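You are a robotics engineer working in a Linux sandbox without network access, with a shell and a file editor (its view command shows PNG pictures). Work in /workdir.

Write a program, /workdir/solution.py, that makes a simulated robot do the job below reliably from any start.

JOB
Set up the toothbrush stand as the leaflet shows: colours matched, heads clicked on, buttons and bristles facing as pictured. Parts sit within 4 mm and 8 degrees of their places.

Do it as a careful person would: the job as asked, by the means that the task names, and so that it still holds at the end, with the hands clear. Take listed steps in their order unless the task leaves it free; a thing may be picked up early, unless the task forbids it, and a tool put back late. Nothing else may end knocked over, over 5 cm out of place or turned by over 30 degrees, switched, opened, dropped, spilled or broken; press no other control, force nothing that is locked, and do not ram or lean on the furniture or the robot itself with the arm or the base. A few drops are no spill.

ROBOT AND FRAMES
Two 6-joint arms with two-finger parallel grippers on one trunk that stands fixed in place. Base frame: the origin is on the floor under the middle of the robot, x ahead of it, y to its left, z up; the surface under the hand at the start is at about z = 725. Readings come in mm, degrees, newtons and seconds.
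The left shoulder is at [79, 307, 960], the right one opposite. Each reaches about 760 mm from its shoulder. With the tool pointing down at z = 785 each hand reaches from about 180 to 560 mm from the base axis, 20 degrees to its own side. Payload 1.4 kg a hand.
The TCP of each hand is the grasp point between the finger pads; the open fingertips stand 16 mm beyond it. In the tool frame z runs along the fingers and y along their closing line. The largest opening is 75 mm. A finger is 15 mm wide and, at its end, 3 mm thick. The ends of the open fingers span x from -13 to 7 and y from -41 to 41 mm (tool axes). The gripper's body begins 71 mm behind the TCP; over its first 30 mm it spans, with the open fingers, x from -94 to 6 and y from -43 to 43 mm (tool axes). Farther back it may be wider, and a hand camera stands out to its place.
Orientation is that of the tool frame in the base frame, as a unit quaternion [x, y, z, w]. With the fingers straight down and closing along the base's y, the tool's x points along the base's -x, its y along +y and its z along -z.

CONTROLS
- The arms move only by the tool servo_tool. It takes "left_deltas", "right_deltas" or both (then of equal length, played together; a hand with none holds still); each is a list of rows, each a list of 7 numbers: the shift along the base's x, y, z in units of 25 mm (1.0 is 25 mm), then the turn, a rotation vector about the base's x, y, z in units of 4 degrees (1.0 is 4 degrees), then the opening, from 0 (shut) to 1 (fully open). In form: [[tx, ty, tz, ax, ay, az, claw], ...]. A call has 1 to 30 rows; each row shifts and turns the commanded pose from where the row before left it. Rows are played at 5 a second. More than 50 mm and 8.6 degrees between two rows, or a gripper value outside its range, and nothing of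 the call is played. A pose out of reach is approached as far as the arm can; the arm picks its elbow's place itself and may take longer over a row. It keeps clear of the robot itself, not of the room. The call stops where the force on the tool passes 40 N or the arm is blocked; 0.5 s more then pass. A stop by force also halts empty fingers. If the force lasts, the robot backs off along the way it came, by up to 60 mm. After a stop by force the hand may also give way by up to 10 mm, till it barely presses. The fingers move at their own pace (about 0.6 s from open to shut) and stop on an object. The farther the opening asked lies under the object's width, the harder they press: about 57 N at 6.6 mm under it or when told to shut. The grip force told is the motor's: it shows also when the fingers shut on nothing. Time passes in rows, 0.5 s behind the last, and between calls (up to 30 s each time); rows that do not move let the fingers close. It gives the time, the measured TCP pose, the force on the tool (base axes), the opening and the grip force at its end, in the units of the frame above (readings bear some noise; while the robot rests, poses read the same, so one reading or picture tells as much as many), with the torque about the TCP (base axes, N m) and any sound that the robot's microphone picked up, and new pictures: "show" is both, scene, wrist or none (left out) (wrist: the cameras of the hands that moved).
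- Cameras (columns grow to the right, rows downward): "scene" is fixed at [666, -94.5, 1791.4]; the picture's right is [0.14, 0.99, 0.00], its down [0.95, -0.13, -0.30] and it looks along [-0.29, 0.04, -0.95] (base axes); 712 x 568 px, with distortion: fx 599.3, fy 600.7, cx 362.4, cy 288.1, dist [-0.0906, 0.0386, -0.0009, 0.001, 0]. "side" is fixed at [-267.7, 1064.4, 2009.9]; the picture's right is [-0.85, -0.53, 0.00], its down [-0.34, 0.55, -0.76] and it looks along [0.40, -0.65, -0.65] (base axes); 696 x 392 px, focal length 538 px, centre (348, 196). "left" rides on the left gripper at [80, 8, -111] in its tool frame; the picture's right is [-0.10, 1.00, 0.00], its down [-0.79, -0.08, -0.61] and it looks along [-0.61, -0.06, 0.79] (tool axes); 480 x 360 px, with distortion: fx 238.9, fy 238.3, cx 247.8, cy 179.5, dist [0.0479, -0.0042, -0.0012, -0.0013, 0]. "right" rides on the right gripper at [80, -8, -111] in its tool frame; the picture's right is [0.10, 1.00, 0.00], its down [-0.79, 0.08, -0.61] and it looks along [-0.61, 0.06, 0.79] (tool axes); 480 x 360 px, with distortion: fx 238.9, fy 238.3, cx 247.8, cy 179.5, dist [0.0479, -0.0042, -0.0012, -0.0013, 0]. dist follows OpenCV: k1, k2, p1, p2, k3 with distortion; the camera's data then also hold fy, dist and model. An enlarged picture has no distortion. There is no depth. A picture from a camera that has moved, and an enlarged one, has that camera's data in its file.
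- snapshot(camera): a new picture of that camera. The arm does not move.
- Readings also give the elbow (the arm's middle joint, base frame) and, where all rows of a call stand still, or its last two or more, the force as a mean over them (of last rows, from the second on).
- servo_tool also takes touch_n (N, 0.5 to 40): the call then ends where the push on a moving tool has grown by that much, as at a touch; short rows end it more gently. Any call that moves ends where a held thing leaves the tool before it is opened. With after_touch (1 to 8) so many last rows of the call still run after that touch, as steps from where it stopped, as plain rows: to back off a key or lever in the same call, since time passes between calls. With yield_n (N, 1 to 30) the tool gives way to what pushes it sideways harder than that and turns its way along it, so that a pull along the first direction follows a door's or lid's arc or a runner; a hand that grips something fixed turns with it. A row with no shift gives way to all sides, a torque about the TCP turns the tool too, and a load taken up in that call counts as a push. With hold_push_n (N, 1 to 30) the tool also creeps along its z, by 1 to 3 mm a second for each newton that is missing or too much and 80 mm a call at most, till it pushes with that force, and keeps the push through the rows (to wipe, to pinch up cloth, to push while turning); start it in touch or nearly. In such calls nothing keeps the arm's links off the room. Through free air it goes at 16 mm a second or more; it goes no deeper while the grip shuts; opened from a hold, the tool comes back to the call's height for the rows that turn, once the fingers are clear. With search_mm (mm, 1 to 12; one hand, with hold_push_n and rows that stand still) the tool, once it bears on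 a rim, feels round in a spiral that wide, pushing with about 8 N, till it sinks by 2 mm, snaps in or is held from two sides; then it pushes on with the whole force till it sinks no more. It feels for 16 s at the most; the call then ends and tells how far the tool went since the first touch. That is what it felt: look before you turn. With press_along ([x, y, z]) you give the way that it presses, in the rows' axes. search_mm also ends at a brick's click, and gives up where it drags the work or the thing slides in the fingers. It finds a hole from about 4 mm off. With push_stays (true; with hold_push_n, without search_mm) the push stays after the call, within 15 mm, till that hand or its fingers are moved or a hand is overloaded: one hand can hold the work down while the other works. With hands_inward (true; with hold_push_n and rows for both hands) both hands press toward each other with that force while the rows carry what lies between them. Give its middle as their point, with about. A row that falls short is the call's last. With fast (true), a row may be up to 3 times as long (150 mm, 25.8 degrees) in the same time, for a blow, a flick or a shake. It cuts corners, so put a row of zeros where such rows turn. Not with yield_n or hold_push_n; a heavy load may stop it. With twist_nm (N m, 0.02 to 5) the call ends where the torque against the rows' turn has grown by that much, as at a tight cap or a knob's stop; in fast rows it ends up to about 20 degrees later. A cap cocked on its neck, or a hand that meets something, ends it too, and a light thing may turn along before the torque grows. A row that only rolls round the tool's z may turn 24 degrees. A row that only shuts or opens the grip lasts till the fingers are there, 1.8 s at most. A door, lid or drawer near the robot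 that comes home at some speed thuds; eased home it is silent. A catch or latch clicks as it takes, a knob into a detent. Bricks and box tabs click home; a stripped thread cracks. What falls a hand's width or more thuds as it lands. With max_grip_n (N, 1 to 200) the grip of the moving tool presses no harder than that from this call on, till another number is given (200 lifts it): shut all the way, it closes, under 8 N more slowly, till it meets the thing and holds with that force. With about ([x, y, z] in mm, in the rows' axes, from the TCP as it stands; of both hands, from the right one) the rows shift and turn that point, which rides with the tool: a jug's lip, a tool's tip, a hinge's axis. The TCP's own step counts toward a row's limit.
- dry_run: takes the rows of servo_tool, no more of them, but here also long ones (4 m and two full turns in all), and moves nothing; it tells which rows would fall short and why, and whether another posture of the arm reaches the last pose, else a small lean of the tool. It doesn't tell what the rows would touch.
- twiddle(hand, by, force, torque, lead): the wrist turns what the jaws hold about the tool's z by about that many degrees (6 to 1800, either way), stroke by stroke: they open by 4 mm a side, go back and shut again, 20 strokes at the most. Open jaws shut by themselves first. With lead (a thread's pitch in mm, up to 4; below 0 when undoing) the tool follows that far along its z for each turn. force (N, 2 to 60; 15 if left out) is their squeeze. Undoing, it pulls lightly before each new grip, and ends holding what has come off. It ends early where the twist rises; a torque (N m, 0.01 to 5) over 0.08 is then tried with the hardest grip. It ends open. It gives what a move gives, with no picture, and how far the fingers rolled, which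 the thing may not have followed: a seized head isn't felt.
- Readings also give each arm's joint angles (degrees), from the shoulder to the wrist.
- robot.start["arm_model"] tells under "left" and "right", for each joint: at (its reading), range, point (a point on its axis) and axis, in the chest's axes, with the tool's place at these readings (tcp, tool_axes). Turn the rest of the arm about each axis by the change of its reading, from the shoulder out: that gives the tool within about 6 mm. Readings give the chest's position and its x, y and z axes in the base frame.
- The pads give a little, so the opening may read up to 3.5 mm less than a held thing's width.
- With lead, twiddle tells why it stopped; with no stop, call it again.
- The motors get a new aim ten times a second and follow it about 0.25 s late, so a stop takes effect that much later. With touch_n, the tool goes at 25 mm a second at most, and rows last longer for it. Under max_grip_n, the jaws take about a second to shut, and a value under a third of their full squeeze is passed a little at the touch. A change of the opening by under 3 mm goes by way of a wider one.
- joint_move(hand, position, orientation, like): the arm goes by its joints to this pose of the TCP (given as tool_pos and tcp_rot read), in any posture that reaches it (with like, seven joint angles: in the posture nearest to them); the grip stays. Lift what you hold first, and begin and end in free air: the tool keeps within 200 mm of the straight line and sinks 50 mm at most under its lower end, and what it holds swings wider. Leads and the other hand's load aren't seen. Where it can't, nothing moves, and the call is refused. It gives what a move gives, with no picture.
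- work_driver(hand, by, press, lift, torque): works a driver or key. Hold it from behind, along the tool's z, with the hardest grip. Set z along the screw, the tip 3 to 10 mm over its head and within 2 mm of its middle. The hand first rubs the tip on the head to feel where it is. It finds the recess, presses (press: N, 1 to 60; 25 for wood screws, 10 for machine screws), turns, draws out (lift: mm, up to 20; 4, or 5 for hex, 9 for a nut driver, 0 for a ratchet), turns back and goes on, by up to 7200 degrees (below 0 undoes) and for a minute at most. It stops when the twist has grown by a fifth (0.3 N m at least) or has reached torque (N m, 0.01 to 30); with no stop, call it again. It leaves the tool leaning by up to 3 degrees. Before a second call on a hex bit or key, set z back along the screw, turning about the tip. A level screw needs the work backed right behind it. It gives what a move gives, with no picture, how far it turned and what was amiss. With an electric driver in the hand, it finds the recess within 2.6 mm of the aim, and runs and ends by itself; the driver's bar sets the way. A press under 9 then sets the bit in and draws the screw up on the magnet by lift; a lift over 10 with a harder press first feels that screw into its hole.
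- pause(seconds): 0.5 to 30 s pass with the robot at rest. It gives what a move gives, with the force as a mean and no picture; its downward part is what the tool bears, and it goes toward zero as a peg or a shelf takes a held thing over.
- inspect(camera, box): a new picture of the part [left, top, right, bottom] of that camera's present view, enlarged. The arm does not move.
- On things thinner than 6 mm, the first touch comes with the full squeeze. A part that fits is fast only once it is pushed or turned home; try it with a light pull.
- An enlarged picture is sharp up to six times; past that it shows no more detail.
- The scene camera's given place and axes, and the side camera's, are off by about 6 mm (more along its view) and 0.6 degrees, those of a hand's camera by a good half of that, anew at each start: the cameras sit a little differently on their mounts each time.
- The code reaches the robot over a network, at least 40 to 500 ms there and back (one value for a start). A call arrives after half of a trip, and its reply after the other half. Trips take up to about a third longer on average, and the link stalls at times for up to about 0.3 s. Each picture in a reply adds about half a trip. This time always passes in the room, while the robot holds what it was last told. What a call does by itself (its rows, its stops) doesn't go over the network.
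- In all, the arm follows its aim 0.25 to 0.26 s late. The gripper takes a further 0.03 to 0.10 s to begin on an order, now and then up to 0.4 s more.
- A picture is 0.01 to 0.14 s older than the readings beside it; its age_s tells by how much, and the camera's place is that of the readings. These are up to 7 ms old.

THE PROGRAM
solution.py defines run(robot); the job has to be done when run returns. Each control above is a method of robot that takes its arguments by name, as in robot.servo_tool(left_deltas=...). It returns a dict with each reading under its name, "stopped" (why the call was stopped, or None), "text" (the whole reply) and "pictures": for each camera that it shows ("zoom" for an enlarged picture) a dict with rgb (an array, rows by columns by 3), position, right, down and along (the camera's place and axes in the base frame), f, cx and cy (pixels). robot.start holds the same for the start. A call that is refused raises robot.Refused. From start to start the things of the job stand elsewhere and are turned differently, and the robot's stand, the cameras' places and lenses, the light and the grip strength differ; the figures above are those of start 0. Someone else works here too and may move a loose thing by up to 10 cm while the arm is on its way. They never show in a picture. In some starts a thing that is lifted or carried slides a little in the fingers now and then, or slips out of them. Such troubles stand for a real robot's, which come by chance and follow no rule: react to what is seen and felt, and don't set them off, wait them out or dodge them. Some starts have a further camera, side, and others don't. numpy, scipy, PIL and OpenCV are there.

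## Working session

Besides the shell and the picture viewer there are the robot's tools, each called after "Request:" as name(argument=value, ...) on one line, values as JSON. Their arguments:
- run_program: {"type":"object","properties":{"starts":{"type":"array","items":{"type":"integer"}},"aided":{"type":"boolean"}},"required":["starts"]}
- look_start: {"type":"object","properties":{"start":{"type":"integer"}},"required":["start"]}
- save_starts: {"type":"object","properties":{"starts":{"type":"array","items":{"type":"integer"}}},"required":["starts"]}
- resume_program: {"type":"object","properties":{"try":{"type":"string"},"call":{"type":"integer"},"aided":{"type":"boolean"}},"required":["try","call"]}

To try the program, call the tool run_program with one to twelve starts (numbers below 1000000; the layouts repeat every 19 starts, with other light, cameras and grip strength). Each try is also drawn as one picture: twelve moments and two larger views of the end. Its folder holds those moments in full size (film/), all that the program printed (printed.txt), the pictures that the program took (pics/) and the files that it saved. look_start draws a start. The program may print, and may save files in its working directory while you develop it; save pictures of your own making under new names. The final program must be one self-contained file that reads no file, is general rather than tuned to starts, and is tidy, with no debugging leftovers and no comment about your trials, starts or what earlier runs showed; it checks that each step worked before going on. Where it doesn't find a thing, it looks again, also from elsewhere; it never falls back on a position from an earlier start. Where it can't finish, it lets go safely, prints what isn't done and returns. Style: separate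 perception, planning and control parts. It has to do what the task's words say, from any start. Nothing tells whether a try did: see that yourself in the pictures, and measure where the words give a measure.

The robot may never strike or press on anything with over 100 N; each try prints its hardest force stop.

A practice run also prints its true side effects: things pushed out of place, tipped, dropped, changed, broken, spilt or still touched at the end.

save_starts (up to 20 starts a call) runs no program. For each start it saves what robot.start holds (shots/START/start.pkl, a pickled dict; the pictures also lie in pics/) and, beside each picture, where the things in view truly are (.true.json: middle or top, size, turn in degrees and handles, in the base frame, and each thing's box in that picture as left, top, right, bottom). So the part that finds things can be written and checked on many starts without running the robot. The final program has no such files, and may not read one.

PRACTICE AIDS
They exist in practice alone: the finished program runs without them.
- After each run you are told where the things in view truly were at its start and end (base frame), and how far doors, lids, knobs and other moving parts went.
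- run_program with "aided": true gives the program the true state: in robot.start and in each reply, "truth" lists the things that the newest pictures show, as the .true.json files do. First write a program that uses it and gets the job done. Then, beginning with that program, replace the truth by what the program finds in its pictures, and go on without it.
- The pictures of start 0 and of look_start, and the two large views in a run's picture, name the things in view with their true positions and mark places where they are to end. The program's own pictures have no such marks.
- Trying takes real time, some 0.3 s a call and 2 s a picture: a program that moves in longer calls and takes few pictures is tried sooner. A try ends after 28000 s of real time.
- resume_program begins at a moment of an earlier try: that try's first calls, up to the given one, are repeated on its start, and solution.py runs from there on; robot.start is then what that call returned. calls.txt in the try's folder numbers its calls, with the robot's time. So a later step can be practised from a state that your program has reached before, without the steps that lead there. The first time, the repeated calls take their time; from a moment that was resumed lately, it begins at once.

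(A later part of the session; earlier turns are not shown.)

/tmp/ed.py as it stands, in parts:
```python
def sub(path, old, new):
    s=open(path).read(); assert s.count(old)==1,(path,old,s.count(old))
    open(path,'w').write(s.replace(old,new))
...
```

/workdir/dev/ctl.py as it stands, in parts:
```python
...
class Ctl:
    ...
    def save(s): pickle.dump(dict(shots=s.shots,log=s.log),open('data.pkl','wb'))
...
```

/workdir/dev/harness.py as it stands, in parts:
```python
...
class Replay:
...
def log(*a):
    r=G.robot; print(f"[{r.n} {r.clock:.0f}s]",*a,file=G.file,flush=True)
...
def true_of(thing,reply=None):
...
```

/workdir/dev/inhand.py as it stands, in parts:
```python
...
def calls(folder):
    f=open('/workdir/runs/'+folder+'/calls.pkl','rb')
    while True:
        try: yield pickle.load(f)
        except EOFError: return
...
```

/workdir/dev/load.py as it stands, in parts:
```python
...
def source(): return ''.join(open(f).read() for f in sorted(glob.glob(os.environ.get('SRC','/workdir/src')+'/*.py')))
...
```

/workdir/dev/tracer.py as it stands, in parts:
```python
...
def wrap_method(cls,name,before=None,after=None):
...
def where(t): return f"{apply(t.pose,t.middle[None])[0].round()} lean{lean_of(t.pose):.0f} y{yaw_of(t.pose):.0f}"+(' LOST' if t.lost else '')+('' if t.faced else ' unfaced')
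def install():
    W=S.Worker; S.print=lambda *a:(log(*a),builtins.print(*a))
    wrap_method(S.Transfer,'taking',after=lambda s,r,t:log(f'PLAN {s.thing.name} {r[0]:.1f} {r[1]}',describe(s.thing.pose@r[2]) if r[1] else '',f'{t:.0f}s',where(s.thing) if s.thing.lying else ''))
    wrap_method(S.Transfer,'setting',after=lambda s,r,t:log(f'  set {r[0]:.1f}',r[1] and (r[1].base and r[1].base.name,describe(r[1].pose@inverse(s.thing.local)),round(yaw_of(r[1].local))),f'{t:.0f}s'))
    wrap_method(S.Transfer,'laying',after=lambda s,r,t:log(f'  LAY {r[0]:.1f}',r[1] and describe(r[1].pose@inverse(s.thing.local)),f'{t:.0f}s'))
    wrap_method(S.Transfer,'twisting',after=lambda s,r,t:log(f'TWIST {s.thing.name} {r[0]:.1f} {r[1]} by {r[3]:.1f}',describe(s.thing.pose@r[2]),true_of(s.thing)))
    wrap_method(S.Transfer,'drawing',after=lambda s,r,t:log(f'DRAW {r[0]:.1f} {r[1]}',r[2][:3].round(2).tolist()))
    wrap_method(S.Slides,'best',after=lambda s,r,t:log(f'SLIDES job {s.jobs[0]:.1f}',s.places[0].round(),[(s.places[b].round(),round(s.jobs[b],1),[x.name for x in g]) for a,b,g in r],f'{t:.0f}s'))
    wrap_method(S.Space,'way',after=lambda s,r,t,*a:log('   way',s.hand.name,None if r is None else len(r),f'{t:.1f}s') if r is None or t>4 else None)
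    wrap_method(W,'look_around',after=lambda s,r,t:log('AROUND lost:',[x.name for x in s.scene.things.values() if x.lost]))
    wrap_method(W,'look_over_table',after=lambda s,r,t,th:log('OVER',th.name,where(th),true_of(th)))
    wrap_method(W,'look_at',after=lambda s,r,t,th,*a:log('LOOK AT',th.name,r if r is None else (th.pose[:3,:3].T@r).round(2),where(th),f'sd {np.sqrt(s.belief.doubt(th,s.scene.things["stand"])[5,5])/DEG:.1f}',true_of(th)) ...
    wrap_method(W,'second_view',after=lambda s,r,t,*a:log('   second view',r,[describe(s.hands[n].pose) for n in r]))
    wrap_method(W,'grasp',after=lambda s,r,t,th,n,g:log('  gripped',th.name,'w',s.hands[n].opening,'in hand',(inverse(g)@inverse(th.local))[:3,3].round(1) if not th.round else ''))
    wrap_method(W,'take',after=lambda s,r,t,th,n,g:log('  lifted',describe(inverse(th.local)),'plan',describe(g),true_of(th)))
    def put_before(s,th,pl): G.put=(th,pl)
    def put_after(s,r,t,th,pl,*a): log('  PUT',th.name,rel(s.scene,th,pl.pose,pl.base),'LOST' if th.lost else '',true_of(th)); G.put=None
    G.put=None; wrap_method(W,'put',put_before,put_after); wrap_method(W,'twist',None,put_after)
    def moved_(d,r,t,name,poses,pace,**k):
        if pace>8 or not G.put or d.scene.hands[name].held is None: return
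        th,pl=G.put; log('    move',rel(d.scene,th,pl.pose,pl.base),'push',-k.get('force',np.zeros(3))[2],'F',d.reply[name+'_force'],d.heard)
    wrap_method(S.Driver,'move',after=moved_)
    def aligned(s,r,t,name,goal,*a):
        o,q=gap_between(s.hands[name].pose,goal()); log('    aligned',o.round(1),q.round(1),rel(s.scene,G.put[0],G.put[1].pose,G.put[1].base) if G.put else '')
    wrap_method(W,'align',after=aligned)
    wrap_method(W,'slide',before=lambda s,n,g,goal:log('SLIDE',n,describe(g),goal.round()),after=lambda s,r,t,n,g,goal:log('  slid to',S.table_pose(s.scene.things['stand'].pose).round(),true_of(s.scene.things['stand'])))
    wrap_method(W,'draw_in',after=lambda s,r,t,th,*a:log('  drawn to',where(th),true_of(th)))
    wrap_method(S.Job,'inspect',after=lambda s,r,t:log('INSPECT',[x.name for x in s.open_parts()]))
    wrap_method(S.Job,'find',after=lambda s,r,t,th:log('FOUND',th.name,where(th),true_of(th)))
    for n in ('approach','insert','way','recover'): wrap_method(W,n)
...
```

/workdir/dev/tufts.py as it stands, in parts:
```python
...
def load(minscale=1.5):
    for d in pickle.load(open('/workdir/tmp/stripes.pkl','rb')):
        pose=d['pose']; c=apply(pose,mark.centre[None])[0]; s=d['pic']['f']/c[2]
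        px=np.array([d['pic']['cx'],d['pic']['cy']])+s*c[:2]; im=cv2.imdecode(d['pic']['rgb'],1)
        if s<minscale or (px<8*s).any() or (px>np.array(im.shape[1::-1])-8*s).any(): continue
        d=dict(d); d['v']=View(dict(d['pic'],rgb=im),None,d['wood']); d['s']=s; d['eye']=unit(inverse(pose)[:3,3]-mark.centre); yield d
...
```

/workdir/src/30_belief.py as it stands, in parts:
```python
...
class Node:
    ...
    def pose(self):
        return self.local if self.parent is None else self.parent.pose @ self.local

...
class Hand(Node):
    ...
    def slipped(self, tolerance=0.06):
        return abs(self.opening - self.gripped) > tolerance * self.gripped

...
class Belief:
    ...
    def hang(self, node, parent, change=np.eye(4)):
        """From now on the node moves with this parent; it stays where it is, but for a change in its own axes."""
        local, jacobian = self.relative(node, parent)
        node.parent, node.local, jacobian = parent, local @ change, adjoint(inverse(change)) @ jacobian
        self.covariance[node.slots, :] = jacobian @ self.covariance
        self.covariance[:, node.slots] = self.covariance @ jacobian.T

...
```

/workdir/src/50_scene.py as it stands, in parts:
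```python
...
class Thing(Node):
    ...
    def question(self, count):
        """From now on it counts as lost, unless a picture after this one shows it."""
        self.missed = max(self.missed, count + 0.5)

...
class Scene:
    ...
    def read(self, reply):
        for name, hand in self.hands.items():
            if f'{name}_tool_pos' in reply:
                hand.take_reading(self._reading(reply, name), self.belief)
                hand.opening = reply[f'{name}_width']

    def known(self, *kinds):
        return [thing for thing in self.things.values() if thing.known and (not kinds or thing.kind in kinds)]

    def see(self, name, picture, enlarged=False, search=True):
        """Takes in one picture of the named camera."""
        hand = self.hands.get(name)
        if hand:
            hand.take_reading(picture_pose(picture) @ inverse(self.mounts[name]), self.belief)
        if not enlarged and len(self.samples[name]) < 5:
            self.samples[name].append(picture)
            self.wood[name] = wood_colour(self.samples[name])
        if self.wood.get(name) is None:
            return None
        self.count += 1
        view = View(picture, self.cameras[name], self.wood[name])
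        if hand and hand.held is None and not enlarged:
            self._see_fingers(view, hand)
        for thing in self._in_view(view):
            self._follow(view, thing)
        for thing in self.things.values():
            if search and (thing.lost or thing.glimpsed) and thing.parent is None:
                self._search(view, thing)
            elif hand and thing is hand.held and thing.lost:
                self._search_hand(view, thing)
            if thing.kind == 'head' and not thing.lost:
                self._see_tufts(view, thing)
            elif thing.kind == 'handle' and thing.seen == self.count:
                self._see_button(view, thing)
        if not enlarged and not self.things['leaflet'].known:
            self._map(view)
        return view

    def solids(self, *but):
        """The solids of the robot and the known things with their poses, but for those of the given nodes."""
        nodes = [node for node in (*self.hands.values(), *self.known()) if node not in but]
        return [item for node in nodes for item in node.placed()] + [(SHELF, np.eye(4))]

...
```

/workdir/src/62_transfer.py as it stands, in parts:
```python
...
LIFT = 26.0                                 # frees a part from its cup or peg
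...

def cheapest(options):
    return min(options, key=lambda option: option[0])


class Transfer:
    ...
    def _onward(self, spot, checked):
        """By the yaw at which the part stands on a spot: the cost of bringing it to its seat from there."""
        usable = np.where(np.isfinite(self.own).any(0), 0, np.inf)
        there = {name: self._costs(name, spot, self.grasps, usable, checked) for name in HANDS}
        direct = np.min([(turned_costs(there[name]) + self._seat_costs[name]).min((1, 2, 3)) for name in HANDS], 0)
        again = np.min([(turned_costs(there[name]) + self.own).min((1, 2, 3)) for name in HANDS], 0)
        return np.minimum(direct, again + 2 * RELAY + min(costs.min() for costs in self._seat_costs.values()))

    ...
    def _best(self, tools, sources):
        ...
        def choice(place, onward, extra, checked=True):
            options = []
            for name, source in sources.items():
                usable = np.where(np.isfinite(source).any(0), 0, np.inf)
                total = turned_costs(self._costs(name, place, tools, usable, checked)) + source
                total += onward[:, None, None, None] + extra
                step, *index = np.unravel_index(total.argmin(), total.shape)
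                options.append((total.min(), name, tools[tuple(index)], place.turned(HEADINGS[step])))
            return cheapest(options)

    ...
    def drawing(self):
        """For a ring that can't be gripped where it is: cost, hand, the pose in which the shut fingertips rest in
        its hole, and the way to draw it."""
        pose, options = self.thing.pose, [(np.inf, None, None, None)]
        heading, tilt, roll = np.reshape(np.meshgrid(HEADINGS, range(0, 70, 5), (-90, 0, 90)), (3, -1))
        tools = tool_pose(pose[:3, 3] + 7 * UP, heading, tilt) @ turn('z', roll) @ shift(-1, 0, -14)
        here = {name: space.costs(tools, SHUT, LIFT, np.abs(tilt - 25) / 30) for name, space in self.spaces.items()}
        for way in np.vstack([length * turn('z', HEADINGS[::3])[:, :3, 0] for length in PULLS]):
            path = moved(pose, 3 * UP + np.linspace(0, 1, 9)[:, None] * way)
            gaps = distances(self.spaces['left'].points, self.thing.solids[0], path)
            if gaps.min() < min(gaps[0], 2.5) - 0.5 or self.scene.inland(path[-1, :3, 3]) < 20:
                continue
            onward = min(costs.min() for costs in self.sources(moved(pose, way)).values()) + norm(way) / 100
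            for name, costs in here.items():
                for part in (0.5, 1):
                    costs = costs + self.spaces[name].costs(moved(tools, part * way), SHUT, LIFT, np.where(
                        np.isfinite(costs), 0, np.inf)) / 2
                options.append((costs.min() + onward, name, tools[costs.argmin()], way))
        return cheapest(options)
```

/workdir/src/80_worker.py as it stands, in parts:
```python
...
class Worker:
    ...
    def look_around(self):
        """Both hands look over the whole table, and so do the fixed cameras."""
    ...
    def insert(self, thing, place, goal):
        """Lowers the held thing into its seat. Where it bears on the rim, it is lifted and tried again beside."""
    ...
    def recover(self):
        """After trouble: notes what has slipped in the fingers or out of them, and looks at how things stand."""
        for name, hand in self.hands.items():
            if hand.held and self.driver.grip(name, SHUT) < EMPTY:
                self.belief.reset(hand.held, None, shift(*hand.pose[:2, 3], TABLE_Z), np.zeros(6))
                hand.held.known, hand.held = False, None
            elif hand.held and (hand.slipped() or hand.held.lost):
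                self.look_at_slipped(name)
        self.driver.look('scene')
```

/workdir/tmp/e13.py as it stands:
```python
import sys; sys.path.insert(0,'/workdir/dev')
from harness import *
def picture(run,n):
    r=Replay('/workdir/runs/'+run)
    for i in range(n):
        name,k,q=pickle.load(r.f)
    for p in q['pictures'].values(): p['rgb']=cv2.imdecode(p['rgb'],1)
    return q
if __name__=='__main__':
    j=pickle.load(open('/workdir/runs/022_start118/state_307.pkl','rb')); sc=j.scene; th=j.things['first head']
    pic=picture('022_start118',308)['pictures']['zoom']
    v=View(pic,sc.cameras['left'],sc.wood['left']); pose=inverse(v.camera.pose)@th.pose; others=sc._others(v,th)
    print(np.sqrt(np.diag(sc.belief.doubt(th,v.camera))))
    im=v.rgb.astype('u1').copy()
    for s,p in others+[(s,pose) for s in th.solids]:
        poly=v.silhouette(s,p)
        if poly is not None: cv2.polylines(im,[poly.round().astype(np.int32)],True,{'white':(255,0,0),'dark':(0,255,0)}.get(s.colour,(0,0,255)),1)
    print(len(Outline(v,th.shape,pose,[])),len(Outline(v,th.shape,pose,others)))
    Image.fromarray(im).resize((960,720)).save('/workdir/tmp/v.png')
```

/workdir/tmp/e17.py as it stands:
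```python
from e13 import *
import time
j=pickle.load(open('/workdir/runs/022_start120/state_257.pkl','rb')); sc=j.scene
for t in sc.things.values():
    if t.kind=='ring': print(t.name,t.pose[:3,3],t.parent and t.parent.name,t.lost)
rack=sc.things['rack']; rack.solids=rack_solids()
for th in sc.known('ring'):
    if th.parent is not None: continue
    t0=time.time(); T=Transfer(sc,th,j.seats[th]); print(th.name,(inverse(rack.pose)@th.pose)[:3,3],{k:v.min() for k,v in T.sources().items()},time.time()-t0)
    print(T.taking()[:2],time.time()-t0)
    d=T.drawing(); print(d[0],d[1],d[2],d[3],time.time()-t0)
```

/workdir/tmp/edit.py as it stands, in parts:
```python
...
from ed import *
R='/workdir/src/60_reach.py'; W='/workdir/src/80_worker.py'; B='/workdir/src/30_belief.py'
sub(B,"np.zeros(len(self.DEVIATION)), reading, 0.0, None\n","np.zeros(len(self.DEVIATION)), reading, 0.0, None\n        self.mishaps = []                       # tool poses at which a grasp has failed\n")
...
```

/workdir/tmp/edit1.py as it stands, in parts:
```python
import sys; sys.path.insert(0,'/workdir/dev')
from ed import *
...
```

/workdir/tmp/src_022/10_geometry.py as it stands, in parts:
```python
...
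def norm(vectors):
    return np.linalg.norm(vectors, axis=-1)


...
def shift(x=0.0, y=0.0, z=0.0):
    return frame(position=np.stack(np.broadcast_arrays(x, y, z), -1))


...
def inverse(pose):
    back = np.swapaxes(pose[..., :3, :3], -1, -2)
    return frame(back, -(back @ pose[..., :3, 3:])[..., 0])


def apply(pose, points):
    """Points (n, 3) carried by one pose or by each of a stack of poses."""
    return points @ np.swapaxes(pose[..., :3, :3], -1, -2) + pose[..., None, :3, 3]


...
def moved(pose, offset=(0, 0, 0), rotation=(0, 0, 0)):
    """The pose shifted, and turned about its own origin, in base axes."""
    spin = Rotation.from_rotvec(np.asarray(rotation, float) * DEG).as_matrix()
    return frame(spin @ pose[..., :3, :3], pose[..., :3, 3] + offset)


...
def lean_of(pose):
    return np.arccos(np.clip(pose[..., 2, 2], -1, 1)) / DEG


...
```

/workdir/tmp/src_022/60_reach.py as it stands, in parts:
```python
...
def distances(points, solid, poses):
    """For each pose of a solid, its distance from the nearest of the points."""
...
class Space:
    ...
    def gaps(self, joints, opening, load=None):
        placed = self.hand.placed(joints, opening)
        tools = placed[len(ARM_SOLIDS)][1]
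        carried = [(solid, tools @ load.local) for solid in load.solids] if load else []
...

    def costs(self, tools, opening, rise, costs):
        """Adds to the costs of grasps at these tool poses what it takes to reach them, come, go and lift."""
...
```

```bash
cd /workdir; python - <<'EOF'
import sys; sys.path.insert(0,'/workdir/dev')
from ed import *
T='/workdir/src/62_transfer.py'
sub(T,"""            gaps = distances(self.spaces['left'].points, self.thing.solids[0], path)
            if gaps.min() < min(gaps[0], 2.5) - 0.5 or self.scene.inland(path[-1, :3, 3]) < 20:
                continue
""","""            gaps = distances(self.spaces['left'].points, self.thing.solids[0], path)
            inland = self.scene.inland(path[:, :3, 3])
            if gaps.min() < min(gaps[0], 2.5) - 0.5 or inland[-1] < min(inland[0], 25) - 3:
                continue
""")
sub(T,"""                    costs = costs + self.spaces[name].costs(moved(tools, part * way), SHUT, LIFT, np.where(
                        np.isfinite(costs), 0, np.inf)) / 2
""","""                    costs = costs + self.spaces[name].costs(moved(tools, part * way), SHUT, LIFT, only(costs)) / 2
""")
sub(T,"""def cheapest(options):""",'''def only(costs):
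    """No cost where these costs are finite; else inf, which spares further checks."""
    return np.where(np.isfinite(costs), 0, np.inf)


def cheapest(options):''')
s=open(T).read()
print(s.count("np.where(np.isfinite(self.own).any(0), 0, np.inf)"),s.count("np.where(np.isfinite(source).any(0), 0, np.inf)"))
s=s.replace("np.where(np.isfinite(self.own).any(0), 0, np.inf)","only(self.own.min(0))").replace("np.where(np.isfinite(source).any(0), 0, np.inf)","only(source.min(0))")
open(T,'w').write(s)
EOF
cd tmp; python e17.py; cat e10.py
```

```text
2 1
green ring [440.71 -39.22 859.16] green handle False
orange ring [450.81 -93.07 859.48] orange handle False
purple ring [ 201.84 -304.56  725.01] None False
purple ring [-12.36 -63.9   -0.22] {'left': np.float64(inf), 'right': np.float64(inf)} 0.5860826969146729
(np.float64(inf), 'left') 0.9668684005737305
3.283471851341943 right [[  -0.17   -0.93   -0.34  206.72]
 [  -0.98    0.16    0.06 -304.41]
 [  -0.      0.34   -0.94  745.17]
 [   0.      0.      0.      1.  ]] [ 0. 30.  0.] 4.508376836776733
import sys,pickle,glob,numpy as np,os
key={'stand':'toothbrush stand','holder':'handle holder','rack':'brush head rack','dispenser':'toothpaste dispenser','beaker':'rinsing beaker','handle':'toothbrush handle','ring':'marker ring','head':'brush head'}
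for d in sorted(glob.glob('/workdir/runs/0[12]*')):
    if not os.path.exists(d+'/views.pkl'): continue
    f=open(d+'/calls.pkl','rb'); T=[]
    try:
        for i in range(14):
            t=pickle.load(f)[2].get('truth') or []
            T+=t['things'] if isinstance(t,dict) else t
    except EOFError: pass
    if not T: continue
    f=open(d+'/views.pkl','rb'); last=None
    while True:
        try: v=pickle.load(f)
        except EOFError: break
        if v['n']>14: break
        last=v
    out=[]
    for k,t in last['things'].items():
        if t[0] in key:
            c=[np.linalg.norm(np.array(x['centre'][:2])-t[2][:2,3]) for x in T if x['name']==key[t[0]]]
            if c and min(c)>25: out.append((k,round(min(c))))
    print(os.path.basename(d),out,last['lost'])
```

```bash
cd /workdir/tmp; cat > e19.py <<'EOF'
import sys; sys.path.insert(0,'/workdir/dev')
from harness import *
key={'stand':'toothbrush stand','holder':'handle holder','rack':'brush head rack','dispenser':'toothpaste dispenser','beaker':'rinsing beaker','handle':'toothbrush handle','ring':'marker ring','head':'brush head'}
seen=set()
runs=sorted(glob.glob('/workdir/runs/0[12]*'))[::-1]
for d in runs:
    n=int(d.split('start')[1])
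    if n in seen or not os.path.exists(d+'/calls.pkl'): continue
    seen.add(n)
    if len(seen)%2!=int(sys.argv[1]): continue
    f=open(d+'/calls.pkl','rb'); T=[]
    try:
        for i in range(14):
            t=pickle.load(f)[2].get('truth') or []
            T+=t['things'] if isinstance(t,dict) else t
    except EOFError: pass
    if not T: continue
    j=Job(Replay(d))
    try: j.worker.look_around()
    except BaseException as e: print(d,repr(e)); continue
    out=[]
    for t in j.scene.known():
        if t.kind in key:
            c=[norm(np.array(x['centre'][:2])-t.pose[:2,3]) for x in T if x['name']==key[t.kind]]
            if c and min(c)>22: out.append((t.name,round(min(c))))
    print(os.path.basename(d),out,[t.name for t in j.things.values() if t.lost],flush=True)
EOF
(python e19.py 0 > e19a.txt 2>&1 &  python e19.py 1 > e19b.txt 2>&1; wait); cat e19a.txt e19b.txt
```

```text
022_start130 [] []
022_start120 [] ['purple ring']
022_start117 [] []
022_start115 [] []
021_start109 [] []
021_start107 [] []
017_start106 [] []
017_start104 [] []
015_start38 [] []
015_start30 [] []
/workdir/runs/012_start19 End('deviates at 10: servo_tool for snapshot')
/workdir/runs/012_start10 End('deviates at 10: servo_tool for snapshot')
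022_start132 [] []
022_start123 [] []
022_start118 [] []
022_start116 [] []
021_start110 [] []
021_start108 [] []
/workdir/runs/019_start102 End('deviates at 11: servo_tool for snapshot')
017_start105 [] []
017_start101 [] []
015_start33 [] []
015_start21 [] []
013_start36 [] []
/workdir/runs/012_start17 End('deviates at 10: servo_tool for snapshot')
```

```bash
cd /workdir/tmp; sed -n '/^\[31[6-9] /p;/^\[32[0-9] /p;/^\[33[0-5] /p' ../runs/022_start130/log.txt | cut -c1-220; cat > e20.py <<'EOF'
from e13 import *
import time
j=pickle.load(open('/workdir/runs/022_start130/state_323.pkl','rb')); sc=j.scene; th=j.things['first head']; hand=th.parent
print(hand.name,hand.opening,inverse(th.local)[:3,3])
sc.belief.hang(th, hand, shift(z=min(inverse(th.local)[2, 3] - th.box[1, 2] - 10, 0))); th.faced=False; th.question(sc.count)
print(inverse(th.local)[:3,3])
for n in range(324,334):
    q=picture('022_start130',n)
    if not q['pictures']: sc.read(q); continue
    name,p=list(q['pictures'].items())[0]
    cam=min(sc.cameras,key=lambda c:norm(sc.cameras[c].pose[:3,3]-p['position']))
    t=time.time(); sc.see(cam,p,enlarged=name=='zoom',search=False)
    tr=[x for x in q['truth'] if x['name']=='brush head'] if isinstance(q['truth'],list) else [x for x in q['truth']['things'] if x['name']=='brush head']
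    print(n,cam,name,th.lost,th.faced,inverse(th.local)[:3,3],apply(th.pose,th.middle[None])[0],lean_of(th.pose),[(x['centre'],x['tilt']) for x in tr][:3],round(time.time()-t,1))
EOF
python e20.py
```

```text
[317 661s]       see right z sehead:57/1.00/0 rack:23/1.00/1 fihead:36/1.00/0 stan:11/0.82/6 -
[317 661s]     aligned [-0.8  0.5  0.6] [-0.1 -0.1  0.5] 
[318 664s]   gripped first head w 12.8 in hand [-0.5 -0.2  0.8]
[320 666s]       see right z sehead:64/0.86/1 fihead:36/0.97/0
[320 666s]   lifted hd90 t50 at[ 0. -6. 21.] plan hd90 t50 at[-0. -6. 22.] {'centre': [526.0, -250.0, 795.0], 'yaw': -99.0, 'tilt': 0, 'foot_top_z': [760.0, 831.0]}
[320 666s]   set 0.4 ('green handle', 'hd-6 t50 at[528.  73. 889.]', 0) 0s
[324 685s]       see right  disp:29/1.00/1
[326 688s]       see right  disp:81/1.00/1 grring:33/0.85/8w orhand:10/1.00/1w - puhand:9/1.00/0 - orring:31/0.94/1 puring:20/1.00/0
[327 688s]       see right z 
[330 701s]       see left  stan:159/0.96/3 disp:108/1.00/3 grhand:87/0.94/50 orhand:52/0.88/0 puhand:43/0.91/0 sehead:21/0.90/0 thhead:14/1.00/5 - grring:18/0.83/10 - fihead:4/1.00/2 - orring:14/0.93/0 - puring:12/1.00/0
[330 701s]    second view ['left'] ['hd-40 t40 at[580. 271. 928.]']
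[331 705s]     move rel [-1.1  7.2 46.3] rot [ 2.8  0.9 -0.7] sd [3.6 2.9 2.3] 7.8 push -0.0 F [0.7, 0.1, 6.0] 
[332 705s]       see left z puhand:53/0.85/0 orhand:33/1.00/0 sehead:85/0.96/2 thhead:67/0.91/2 grhand:9/0.00/0 - grring:62/0.89/3w fihead:29/0.83/1 orring:45/0.82/3w - puring:42/0.76/6
[333 705s]       see right z grring:58/0.95/3 grhand:11/0.82/34 - orring:22/0.95/3
[333 705s] TROUBLE in align : the work has shifted
[334 710s]     move rel [ 2.3 -1.8 47.8] rot [-0.1  0.7  0.9] sd [1.6 1.2 0.7] 6.8 push -0.0 F [-1.6, -0.8, 1.7] 
[334 710s] Trouble: the work has shifted.
right 10.6 [ 0.   -5.55 21.13]
[ 0.   -5.55 80.5 ]
324 right right True False [-0.   -5.55 80.5 ] [530.87  70.04 931.81] 3.2070795967144474 [([534.0, 70.0, 950.0], 4), ([517.0, -299.0, 768.0], 0), ([509.0, -348.0, 768.0], 0)] 0.3
326 right right True False [ 0.   -5.53 80.5 ] [541.52  77.36 901.03] 3.2505050487189915 [([543.0, 76.0, 921.0], 4), ([517.0, -299.0, 768.0], 0), ([509.0, -348.0, 768.0], 0)] 0.6
327 right zoom True False [ 0.   -5.53 80.5 ] [541.53  77.36 901.05] 3.2591111401699755 [([543.0, 76.0, 921.0], 4), ([517.0, -299.0, 768.0], 0), ([509.0, -348.0, 768.0], 0)] 0.4
330 left left False False [-0.58 -3.92 62.19] [537.11  72.88 915.96] 2.3184447838376143 [([541.0, 74.0, 917.0], 3), ([517.0, -299.0, 768.0], 0), ([509.0, -348.0, 768.0], 0)] 0.7
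332 left zoom False False [-0.25 -4.01 61.82] [543.38  79.14 908.79] 2.646956022905815 [([547.0, 80.0, 910.0], 2), ([517.0, -299.0, 768.0], 0), ([509.0, -348.0, 768.0], 0)] 0.8
333 right zoom False False [ 0.01 -4.45 61.58] [543.51  80.2  908.8 ] 2.23093353273553 [([547.0, 80.0, 910.0], 2), ([517.0, -299.0, 768.0], 0), ([509.0, -348.0, 768.0], 0)] 0.4
```

```bash
cd /workdir/tmp; python - <<'EOF'
from e13 import *
ims=[cv2.resize(list(picture('022_start130',n)['pictures'].values())[0]['rgb'],(640,480)) for n in (324,326)]
Image.fromarray(np.hstack(ims)).save('v.png')
EOF
```

```text
(no output)
```

View /workdir/tmp/v.png

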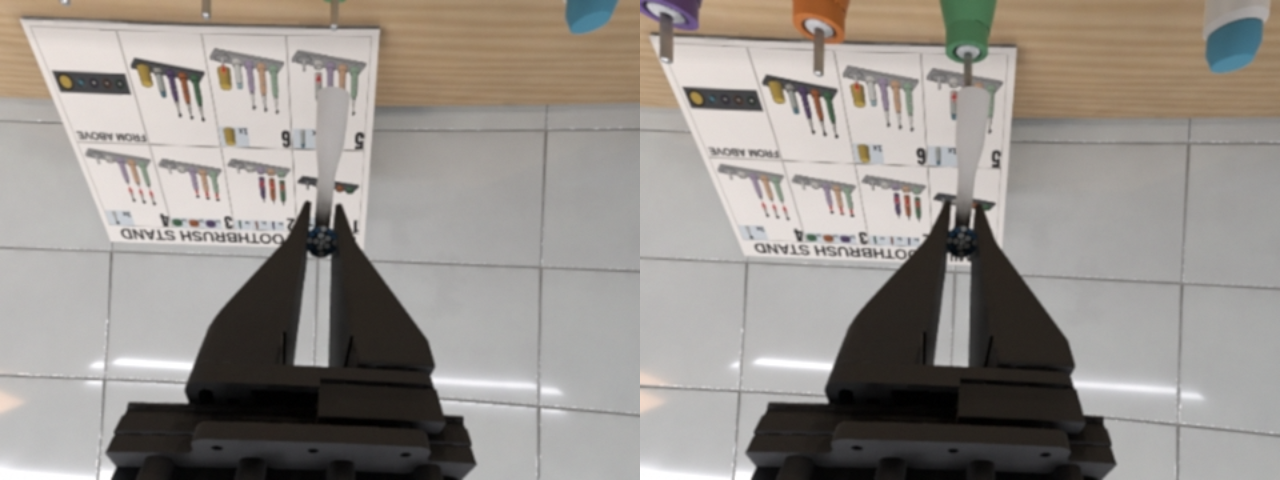

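```bash
cd /workdir; python - <<'EOF'
import sys; sys.path.insert(0,'/workdir/dev')
from ed import *
sub('/workdir/src/50_scene.py',"elif hand and thing is hand.held and thing.lost:","elif hand and thing.lost and isinstance(thing.parent, Hand):")
sub('/workdir/src/80_worker.py',"elif hand.held and (hand.slipped() or hand.held.lost):","elif hand.held and (hand.slipped() or (hand.held.lost and not hand.insecure)):")
sub('/workdir/dev/tracer.py',"""f'DRAW {r[0]:.1f} {r[1]}',r[2][:3].round(2).tolist()))""","""f'DRAW {r[0]:.1f} {r[1]}',r[1] and (r[2][:3].round(2).tolist(),r[3].round())))
    wrap_method(W,'look_at_slipped',after=lambda s,r,t,n:log('SLIPPED',s.hands[n].held.name,s.hands[n].opening,inverse(s.hands[n].held.local)[:3,3].round(),where(s.hands[n].held),true_of(s.hands[n].held)))""")
EOF
cd tmp; python e20.py | cut -c1-150; cd ..; dev/use.sh dev tracer; cat dev/brief.sh
```

```text
right 10.6 [ 0.   -5.55 21.13]
[ 0.   -5.55 80.5 ]
324 right right True False [-0.   -5.55 80.5 ] [530.87  70.04 931.81] 3.2070795967144474 [([534.0, 70.0, 950.0], 4), ([517.0, -299.0, 768.0], 0), ([50
326 right right True False [ 0.   -5.53 80.5 ] [541.52  77.36 901.03] 3.2505050487189915 [([543.0, 76.0, 921.0], 4), ([517.0, -299.0, 768.0], 0), ([50
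327 right zoom True False [ 0.   -5.53 80.5 ] [541.53  77.36 901.05] 3.2591111401699755 [([543.0, 76.0, 921.0], 4), ([517.0, -299.0, 768.0], 0), ([509
330 left left False False [-0.58 -3.92 62.19] [537.11  72.88 915.96] 2.3184447838376143 [([541.0, 74.0, 917.0], 3), ([517.0, -299.0, 768.0], 0), ([509
332 left zoom False False [-0.25 -4.01 61.82] [543.38  79.14 908.79] 2.646956022905815 [([547.0, 80.0, 910.0], 2), ([517.0, -299.0, 768.0], 0), ([509.
333 right zoom False False [ 0.01 -4.45 61.58] [543.51  80.2  908.8 ] 2.23093353273553 [([547.0, 80.0, 910.0], 2), ([517.0, -299.0, 768.0], 0), ([509.
#!/bin/bash
/workdir/dev/show.sh $1 ${2:-0} ${3:-9999} | grep -E "TROUBLE|DROP|FOUND|OVER|LOOK AT|PLAN|  set |LAY|TWIST|SLID|slid|PUT|!!|END|INSP|Trace|RESULT|DRAW|drawn" | grep -v "'heard: snap'" | cut -c1-${4:-210}
```

Request:
run_program(starts=[130,120,116,118,133,131,143,144], aided=true)

```text
start 130: the program ran to its end; ended at 1210 s after 550 calls; force stops 0; side effects: none; picture: runs/023_start130/film.png
truly, at the start (base frame, mm): toothbrush stand middle [594.0, -16.0, 755.0], turned -178.0 degrees; toothbrush handle middle [408.0, 172.0, 805.0], turned -130.0 degrees; marker ring middle [388.0, -78.0, 729.0], turned 170.0 degrees; toothbrush handle middle [491.0, 272.0, 805.0], turned -130.0 degrees; marker ring middle [581.0, -312.0, 729.0], turned -90.0 degrees; toothbrush handle middle [450.0, 222.0, 805.0], turned -130.0 degrees; marker ring middle [372.0, 0.0, 729.0], turned -8.0 degrees; toothpaste dispenser middle [601.0, 67.0, 783.0], turned -128.0 degrees; rinsing beaker middle [409.0, -468.0, 763.0], turned -50.0 degrees; brush head middle [525.0, -249.0, 768.0], turned -99.0 degrees; brush head middle [517.0, -299.0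, 768.0], turned -99.0 degrees; brush head middle [509.0, -348.0, 768.0], turned -99.0 degrees; handle holder middle [450.0, 222.0, 735.0], turned -130.0 degrees; brush head rack middle [492.0, -295.0, 736.0], turned -99.0 degrees
truly, at the end (base frame, mm): toothbrush stand middle [420.0, -102.0, 755.0], turned -105.0 degrees; toothbrush handle middle [451.0, 12.0, 811.0], turned -105.0 degrees; marker ring middle [452.0, 12.0, 863.0], turned 175.0 degrees; toothbrush handle middle [437.0, -42.0, 811.0], turned -106.0 degrees; marker ring middle [438.0, -42.0, 863.0], turned -53.0 degrees; toothbrush handle middle [423.0, -95.0, 811.0], turned -104.0 degrees; marker ring middle [423.0, -94.0, 863.0], turned -42.0 degrees; toothpaste dispenser middle [409.0, -148.0, 795.0], turned -78.0 degrees; rinsing beaker middle [392.0, -210.0, 775.0], turned 36.0 degrees; brush head middle [448.0, 12.0, 903.0], turned -104.0 degrees; brush head middle [435.0, -41.0, 903.0], turned -104.0 degrees; brush head middle [420.0, -94.0, 903.0], turned -104.0 degrees; brush head rack middle [492.0, -296.0, 736.0], turned -100.0 degrees
The stand is set up.

start 120: the program ran to its end; ended at 1166 s after 529 calls; force stops 0; side effects: none; picture: runs/023_start120/film.png
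truly, at the start (base frame, mm): toothbrush stand middle [466.0, -72.0, 755.0], turned -88.0 degrees; toothbrush handle middle [321.0, 147.0, 805.0], turned -125.0 degrees; marker ring middle [401.0, -273.0, 729.0], turned -118.0 degrees; toothbrush handle middle [395.0, 254.0, 805.0], turned -125.0 degrees; marker ring middle [376.0, -52.0, 729.0], turned -46.0 degrees; toothbrush handle middle [358.0, 200.0, 805.0], turned -125.0 degrees; marker ring middle [229.0, -366.0, 737.0], turned 147.0 degrees; toothpaste dispenser middle [500.0, 224.0, 783.0], turned -102.0 degrees; rinsing beaker middle [517.0, -418.0, 763.0], turned -109.0 degrees; brush head middle [316.0, -285.0, 768.0], turned -103.0 degrees; brush head middle [305.0, -334.0, 768.0], turned -103.0 degrees; brush head middle [293.0, -383.0, 768.0], turned -103.0 degrees; handle holder middle [358.0, 200.0, 735.0], turned -125.0 degrees; brush head rack middle [280.0, -328.0, 736.0], turned -103.0 degrees; leaflet middle [686.0, 18.0, 858.0], turned -85.0 degrees
truly, at the end (base frame, mm): toothbrush stand middle [378.0, -69.0, 755.0], turned -114.0 degrees; toothbrush handle middle [425.0, 38.0, 811.0], turned -112.0 degrees; marker ring middle [425.0, 39.0, 863.0], turned -71.0 degrees; toothbrush handle middle [403.0, -12.0, 811.0], turned -114.0 degrees; marker ring middle [403.0, -11.0, 863.0], turned -62.0 degrees; toothbrush handle middle [382.0, -62.0, 811.0], turned -114.0 degrees; marker ring middle [382.0, -62.0, 863.0], turned -97.0 degrees; toothpaste dispenser middle [358.0, -112.0, 795.0], turned 158.0 degrees; rinsing beaker middle [334.0, -172.0, 775.0], turned -49.0 degrees; brush head middle [423.0, 40.0, 903.0], turned -117.0 degrees; brush head middle [400.0, -11.0, 903.0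], turned -114.0 degrees; brush head middle [380.0, -61.0, 903.0], turned -113.0 degrees; brush head rack middle [283.0, -327.0, 736.0], turned -103.0 degrees; handle holder middle [357.0, 201.0, 735.0], turned -125.0 degrees
The stand is set up.

start 116: the program ran to its end; ended at 1206 s after 524 calls; force stops 0; side effects: none; picture: runs/023_start116/film.png
truly, at the start (base frame, mm): toothbrush stand middle [457.0, 118.0, 755.0], turned -171.0 degrees; toothbrush handle middle [321.0, 254.0, 805.0], turned -113.0 degrees; marker ring middle [383.0, -42.0, 729.0], turned 95.0 degrees; toothbrush handle middle [371.0, 374.0, 805.0], turned -113.0 degrees; marker ring middle [494.0, -379.0, 729.0], turned -23.0 degrees; toothbrush handle middle [346.0, 314.0, 805.0], turned -113.0 degrees; marker ring middle [542.0, -265.0, 729.0], turned -176.0 degrees; toothpaste dispenser middle [541.0, 254.0, 783.0], turned -72.0 degrees; rinsing beaker middle [542.0, -75.0, 763.0], turned -144.0 degrees; brush head middle [427.0, -190.0, 768.0], turned -62.0 degrees; brush head middle [450.0, -234.0, 768.0], turned -62.0 degrees; brush head middle [474.0, -278.0, 768.0], turned -62.0 degrees; handle holder middle [346.0, 314.0, 735.0], turned -113.0 degrees; brush head rack middle [428.0, -246.0, 736.0], turned -62.0 degrees; leaflet middle [751.0, -47.0, 858.0], turned -93.0 degrees
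truly, at the end (base frame, mm): toothbrush stand middle [320.0, 11.0, 755.0], turned -115.0 degrees; toothbrush handle middle [369.0, 118.0, 811.0], turned -115.0 degrees; marker ring middle [370.0, 118.0, 863.0], turned 123.0 degrees; toothbrush handle middle [347.0, 67.0, 811.0], turned -114.0 degrees; marker ring middle [348.0, 67.0, 863.0], turned 53.0 degrees; toothbrush handle middle [324.0, 17.0, 811.0], turned -115.0 degrees; marker ring middle [324.0, 17.0, 863.0], turned -124.0 degrees; toothpaste dispenser middle [300.0, -33.0, 795.0], turned -97.0 degrees; rinsing beaker middle [273.0, -91.0, 775.0], turned -124.0 degrees; brush head middle [367.0, 119.0, 903.0], turned -118.0 degrees; brush head middle [345.0, 69.0, 903.0], turned -115.0 degrees; brush head middle [321.0, 18.0, 903.0], turned -115.0 degrees; handle holder middle [344.0, 314.0, 735.0], turned -113.0 degrees; brush head rack middle [427.0, -245.0, 736.0], turned -63.0 degrees
The stand is set up.

start 118: the program ran to its end; ended at 1969 s after 758 calls; force stops 0; side effects: none; picture: runs/023_start118/film.png
truly, at the start (base frame, mm): toothbrush stand middle [555.0, 44.0, 755.0], turned -144.0 degrees; toothbrush handle middle [453.0, 235.0, 805.0], turned -65.0 degrees; marker ring middle [377.0, -147.0, 729.0], turned 164.0 degrees; toothbrush handle middle [398.0, 353.0, 805.0], turned -65.0 degrees; marker ring middle [666.0, -141.0, 729.0], turned 109.0 degrees; toothbrush handle middle [425.0, 294.0, 805.0], turned -65.0 degrees; marker ring middle [373.0, 70.0, 729.0], turned -68.0 degrees; toothpaste dispenser middle [595.0, 256.0, 783.0], turned -64.0 degrees; rinsing beaker middle [468.0, -356.0, 763.0], turned -6.0 degrees; brush head middle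 [524.0, -144.0, 768.0], turned -60.0 degrees; brush head middle [548.0, -187.0, 768.0], turned -60.0 degrees; brush head middle [573.0, -231.0, 768.0], turned -60.0 degrees; handle holder middle [425.0, 294.0, 735.0], turned -65.0 degrees; brush head rack middle [527.0, -200.0, 736.0], turned -60.0 degrees
truly, at the end (base frame, mm): toothbrush stand middle [403.0, 5.0, 755.0], turned -105.0 degrees; toothbrush handle middle [435.0, 117.0, 811.0], turned -106.0 degrees; marker ring middle [434.0, 118.0, 863.0], turned -176.0 degrees; toothbrush handle middle [420.0, 65.0, 811.0], turned -106.0 degrees; marker ring middle [420.0, 65.0, 863.0], turned -177.0 degrees; toothbrush handle middle [406.0, 11.0, 811.0], turned -106.0 degrees; marker ring middle [406.0, 12.0, 863.0], turned -83.0 degrees; toothpaste dispenser middle [390.0, -42.0, 795.0], turned -1.0 degrees; rinsing beaker middle [374.0, -103.0, 775.0], turned 70.0 degrees; brush head middle [432.0, 118.0, 903.0], turned -108.0 degrees; brush head middle [418.0, 65.0, 903.0], turned -107.0 degrees; brush head middle [403.0, 12.0, 903.0], turned -104.0 degrees; handle holder middle [425.0, 294.0, 735.0], turned -65.0 degrees
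Trouble: the green ring is not where it was.
Trouble: the arm fell short of its way.
Trouble: stopped in row 14 (left hand): the held thing left the tool; the commanded pose is now the measured one.
Trouble: stopped in row 13 (right hand): the held thing left the tool; the commanded pose is now the measured one.
Trouble: stopped in row 9 (right hand): the held thing left the tool; the commanded pose is now the measured one.
Trouble: the beaker is not where it was.
Trouble: the beaker is not where it was.
Trouble: the beaker is not where it was.
Trouble: the beaker is not where it was.
Trouble: the beaker is not where it was.
Trouble: the beaker is not where it was.
Trouble: the beaker is not where it was.
Trouble: stopped in row 6 (left hand): the held thing left the tool; the commanded pose is now the measured one.
Trouble: the beaker is not where it was.
Not done: beaker.

start 133: the program ran to its end; ended at 1132 s after 529 calls; force stops 0; side effects: none; picture: runs/023_start133/film.png
truly, at the start (base frame, mm): toothbrush stand middle [377.0, -76.0, 755.0], turned -78.0 degrees; toothbrush handle middle [374.0, 147.0, 805.0], turned -100.0 degrees; marker ring middle [328.0, -414.0, 729.0], turned -177.0 degrees; toothbrush handle middle [396.0, 275.0, 805.0], turned -100.0 degrees; marker ring middle [310.0, -317.0, 729.0], turned 138.0 degrees; toothbrush handle middle [385.0, 211.0, 805.0], turned -100.0 degrees; marker ring middle [590.0, -397.0, 729.0], turned -113.0 degrees; toothpaste dispenser middle [517.0, 175.0, 783.0], turned -85.0 degrees; rinsing beaker middle [508.0, 14.0, 763.0], turned -155.0 degrees; brush head middle [440.0, -320.0, 768.0], turned -90.0 degrees; brush head middle [440.0, -370.0, 768.0], turned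 -90.0 degrees; brush head middle [440.0, -420.0, 768.0], turned -90.0 degrees; handle holder middle [385.0, 211.0, 735.0], turned -100.0 degrees; brush head rack middle [415.0, -370.0, 736.0], turned -90.0 degrees
truly, at the end (base frame, mm): toothbrush stand middle [377.0, -76.0, 755.0], turned -78.0 degrees; toothbrush handle middle [354.0, 39.0, 811.0], turned -77.0 degrees; marker ring middle [355.0, 39.0, 863.0], turned -73.0 degrees; toothbrush handle middle [364.0, -15.0, 811.0], turned -78.0 degrees; marker ring middle [364.0, -14.0, 863.0], turned -148.0 degrees; toothbrush handle middle [376.0, -70.0, 811.0], turned -79.0 degrees; marker ring middle [376.0, -70.0, 863.0], turned -77.0 degrees; toothpaste dispenser middle [388.0, -123.0, 795.0], turned -78.0 degrees; rinsing beaker middle [401.0, -186.0, 775.0], turned -141.0 degrees; brush head middle [352.0, 38.0, 903.0], turned -76.0 degrees; brush head middle [362.0, -15.0, 903.0], turned -77.0 degrees; brush head middle [373.0, -70.0, 903.0], turned -78.0 degrees; brush head rack middle [415.0, -369.0, 736.0], turned -89.0 degrees; handle holder middle [384.0, 211.0, 735.0], turned -100.0 degrees
Trouble: stopped in row 19 (right hand): the held thing left the tool; the commanded pose is now the measured one.
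The stand is set up.

start 131: the program ran to its end; ended at 1154 s after 497 calls; force stops 0; side effects: none; picture: runs/023_start131/film.png
truly, at the start (base frame, mm): toothbrush stand middle [417.0, -141.0, 755.0], turned -98.0 degrees; toothbrush handle middle [362.0, 132.0, 805.0], turned -105.0 degrees; marker ring middle [548.0, -266.0, 729.0], turned -164.0 degrees; toothbrush handle middle [396.0, 257.0, 805.0], turned -105.0 degrees; marker ring middle [581.0, -400.0, 729.0], turned 159.0 degrees; toothbrush handle middle [379.0, 195.0, 805.0], turned -105.0 degrees; marker ring middle [461.0, -452.0, 729.0], turned 171.0 degrees; toothpaste dispenser middle [527.0, 11.0, 783.0], turned -125.0 degrees; rinsing beaker middle [279.0, -262.0, 763.0], turned 80.0 degrees; brush head middle [386.0, -390.0, 768.0], turned -93.0 degrees; brush head middle [383.0, -440.0, 768.0], turned -93.0 degrees; brush head middle [380.0, -490.0, 768.0], turned -93.0 degrees; brush head rack middle [358.0, -438.0, 736.0], turned -93.0 degrees; handle holder middle [379.0, 195.0, 735.0], turned -105.0 degrees
truly, at the end (base frame, mm): toothbrush stand middle [418.0, -141.0, 755.0], turned -98.0 degrees; toothbrush handle middle [433.0, -24.0, 811.0], turned -97.0 degrees; marker ring middle [434.0, -24.0, 863.0], turned 179.0 degrees; toothbrush handle middle [427.0, -79.0, 811.0], turned -98.0 degrees; marker ring middle [427.0, -79.0, 863.0], turned -157.0 degrees; toothbrush handle middle [418.0, -132.0, 811.0], turned -98.0 degrees; marker ring middle [418.0, -132.0, 863.0], turned -159.0 degrees; toothpaste dispenser middle [410.0, -188.0, 795.0], turned -119.0 degrees; rinsing beaker middle [403.0, -251.0, 775.0], turned 29.0 degrees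; brush head middle [430.0, -23.0, 903.0], turned -96.0 degrees; brush head middle [424.0, -78.0, 903.0], turned -97.0 degrees; brush head middle [415.0, -132.0, 903.0], turned -98.0 degrees; brush head rack middle [357.0, -438.0, 736.0], turned -93.0 degrees
Trouble: the work has shifted.
The stand is set up.

start 143: the program ran to its end; ended at 1551 s after 665 calls; force stops 0; side effects: none; picture: runs/023_start143/film.png
truly, at the start (base frame, mm): toothbrush stand middle [405.0, -48.0, 755.0], turned -22.0 degrees; toothbrush handle middle [299.0, 127.0, 805.0], turned -108.0 degrees; marker ring middle [456.0, -432.0, 729.0], turned 63.0 degrees; toothbrush handle middle [340.0, 251.0, 805.0], turned -108.0 degrees; marker ring middle [385.0, -189.0, 729.0], turned -85.0 degrees; toothbrush handle middle [319.0, 189.0, 805.0], turned -108.0 degrees; marker ring middle [255.0, -344.0, 729.0], turned 138.0 degrees; toothpaste dispenser middle [428.0, 146.0, 783.0], turned -130.0 degrees; rinsing beaker middle [522.0, -350.0, 763.0], turned -93.0 degrees; brush head middle [396.0, -275.0, 768.0], turned -92.0 degrees; brush head middle [394.0, -325.0, 768.0], turned -92.0 degrees; brush head middle [392.0, -375.0, 768.0], turned -92.0 degrees; brush head rack middle [369.0, -324.0, 736.0], turned -92.0 degrees; handle holder middle [319.0, 189.0, 735.0], turned -108.0 degrees; leaflet middle [735.0, -174.0, 858.0], turned -86.0 degrees
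truly, at the end (base frame, mm): toothbrush stand middle [405.0, -48.0, 755.0], turned -22.0 degrees; toothbrush handle middle [296.0, -3.0, 811.0], turned -22.0 degrees; marker ring middle [296.0, -2.0, 863.0], turned 96.0 degrees; toothbrush handle middle [348.0, -24.0, 811.0], turned -21.0 degrees; marker ring middle [347.0, -25.0, 863.0], turned -71.0 degrees; toothbrush handle middle [398.0, -45.0, 811.0], turned -25.0 degrees; marker ring middle [398.0, -45.0, 863.0], turned -124.0 degrees; toothpaste dispenser middle [449.0, -67.0, 795.0], turned -91.0 degrees; rinsing beaker middle [510.0, -91.0, 775.0], turned -74.0 degrees; brush head middle [295.0, -6.0, 903.0], turned -23.0 degrees; brush head middle [347.0, -27.0, 903.0], turned -21.0 degrees; brush head middle [397.0, -48.0, 903.0], turned -23.0 degrees; brush head rack middle [368.0, -324.0, 736.0], turned -92.0 degrees; handle holder middle [319.0, 189.0, 735.0], turned -108.0 degrees
Trouble: stopped in row 15 (right hand): the held thing left the tool; the commanded pose is now the measured one.
The stand is set up.

start 144: the program ran to its end; ended at 1037 s after 555 calls; force stops 0; side effects: none; picture: runs/023_start144/film.png
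truly, at the start (base frame, mm): toothbrush stand middle [529.0, 80.0, 755.0], turned 7.0 degrees; toothbrush handle middle [386.0, 228.0, 805.0], turned -79.0 degrees; marker ring middle [387.0, -231.0, 729.0], turned 35.0 degrees; toothbrush handle middle [361.0, 355.0, 805.0], turned -79.0 degrees; marker ring middle [662.0, -398.0, 729.0], turned 6.0 degrees; toothbrush handle middle [374.0, 291.0, 805.0], turned -79.0 degrees; marker ring middle [575.0, -346.0, 729.0], turned 54.0 degrees; toothpaste dispenser middle [490.0, 297.0, 783.0], turned -88.0 degrees; rinsing beaker middle [482.0, -69.0, 763.0], turned 165.0 degrees; brush head middle [540.0, -153.0, 768.0], turned -81.0 degrees; brush head middle [548.0, -202.0, 768.0], turned -81.0 degrees; brush head middle [556.0, -251.0, 768.0], turned -81.0 degrees; handle holder middle [374.0, 291.0, 735.0], turned -79.0 degrees
truly, at the end (base frame, mm): toothbrush stand middle [484.0, 82.0, 755.0], turned -1.0 degrees; toothbrush handle middle [366.0, 84.0, 811.0], turned -1.0 degrees; marker ring middle [366.0, 84.0, 863.0], turned 86.0 degrees; toothbrush handle middle [421.0, 82.0, 811.0], turned -3.0 degrees; marker ring middle [421.0, 82.0, 863.0], turned 55.0 degrees; toothbrush handle middle [476.0, 81.0, 811.0], turned 0.0 degrees; marker ring middle [477.0, 81.0, 863.0], turned 96.0 degrees; toothpaste dispenser middle [531.0, 80.0, 795.0], turned -175.0 degrees; rinsing beaker middle [597.0, 81.0, 775.0], turned 177.0 degrees; brush head middle [366.0, 81.0, 903.0], turned 1.0 degrees; brush head middle [421.0, 79.0, 903.0], turned -1.0 degrees; brush head middle [476.0, 78.0, 903.0], turned 2.0 degrees; handle holder middle [373.0, 291.0, 735.0], turned -79.0 degrees
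The stand is set up.
```

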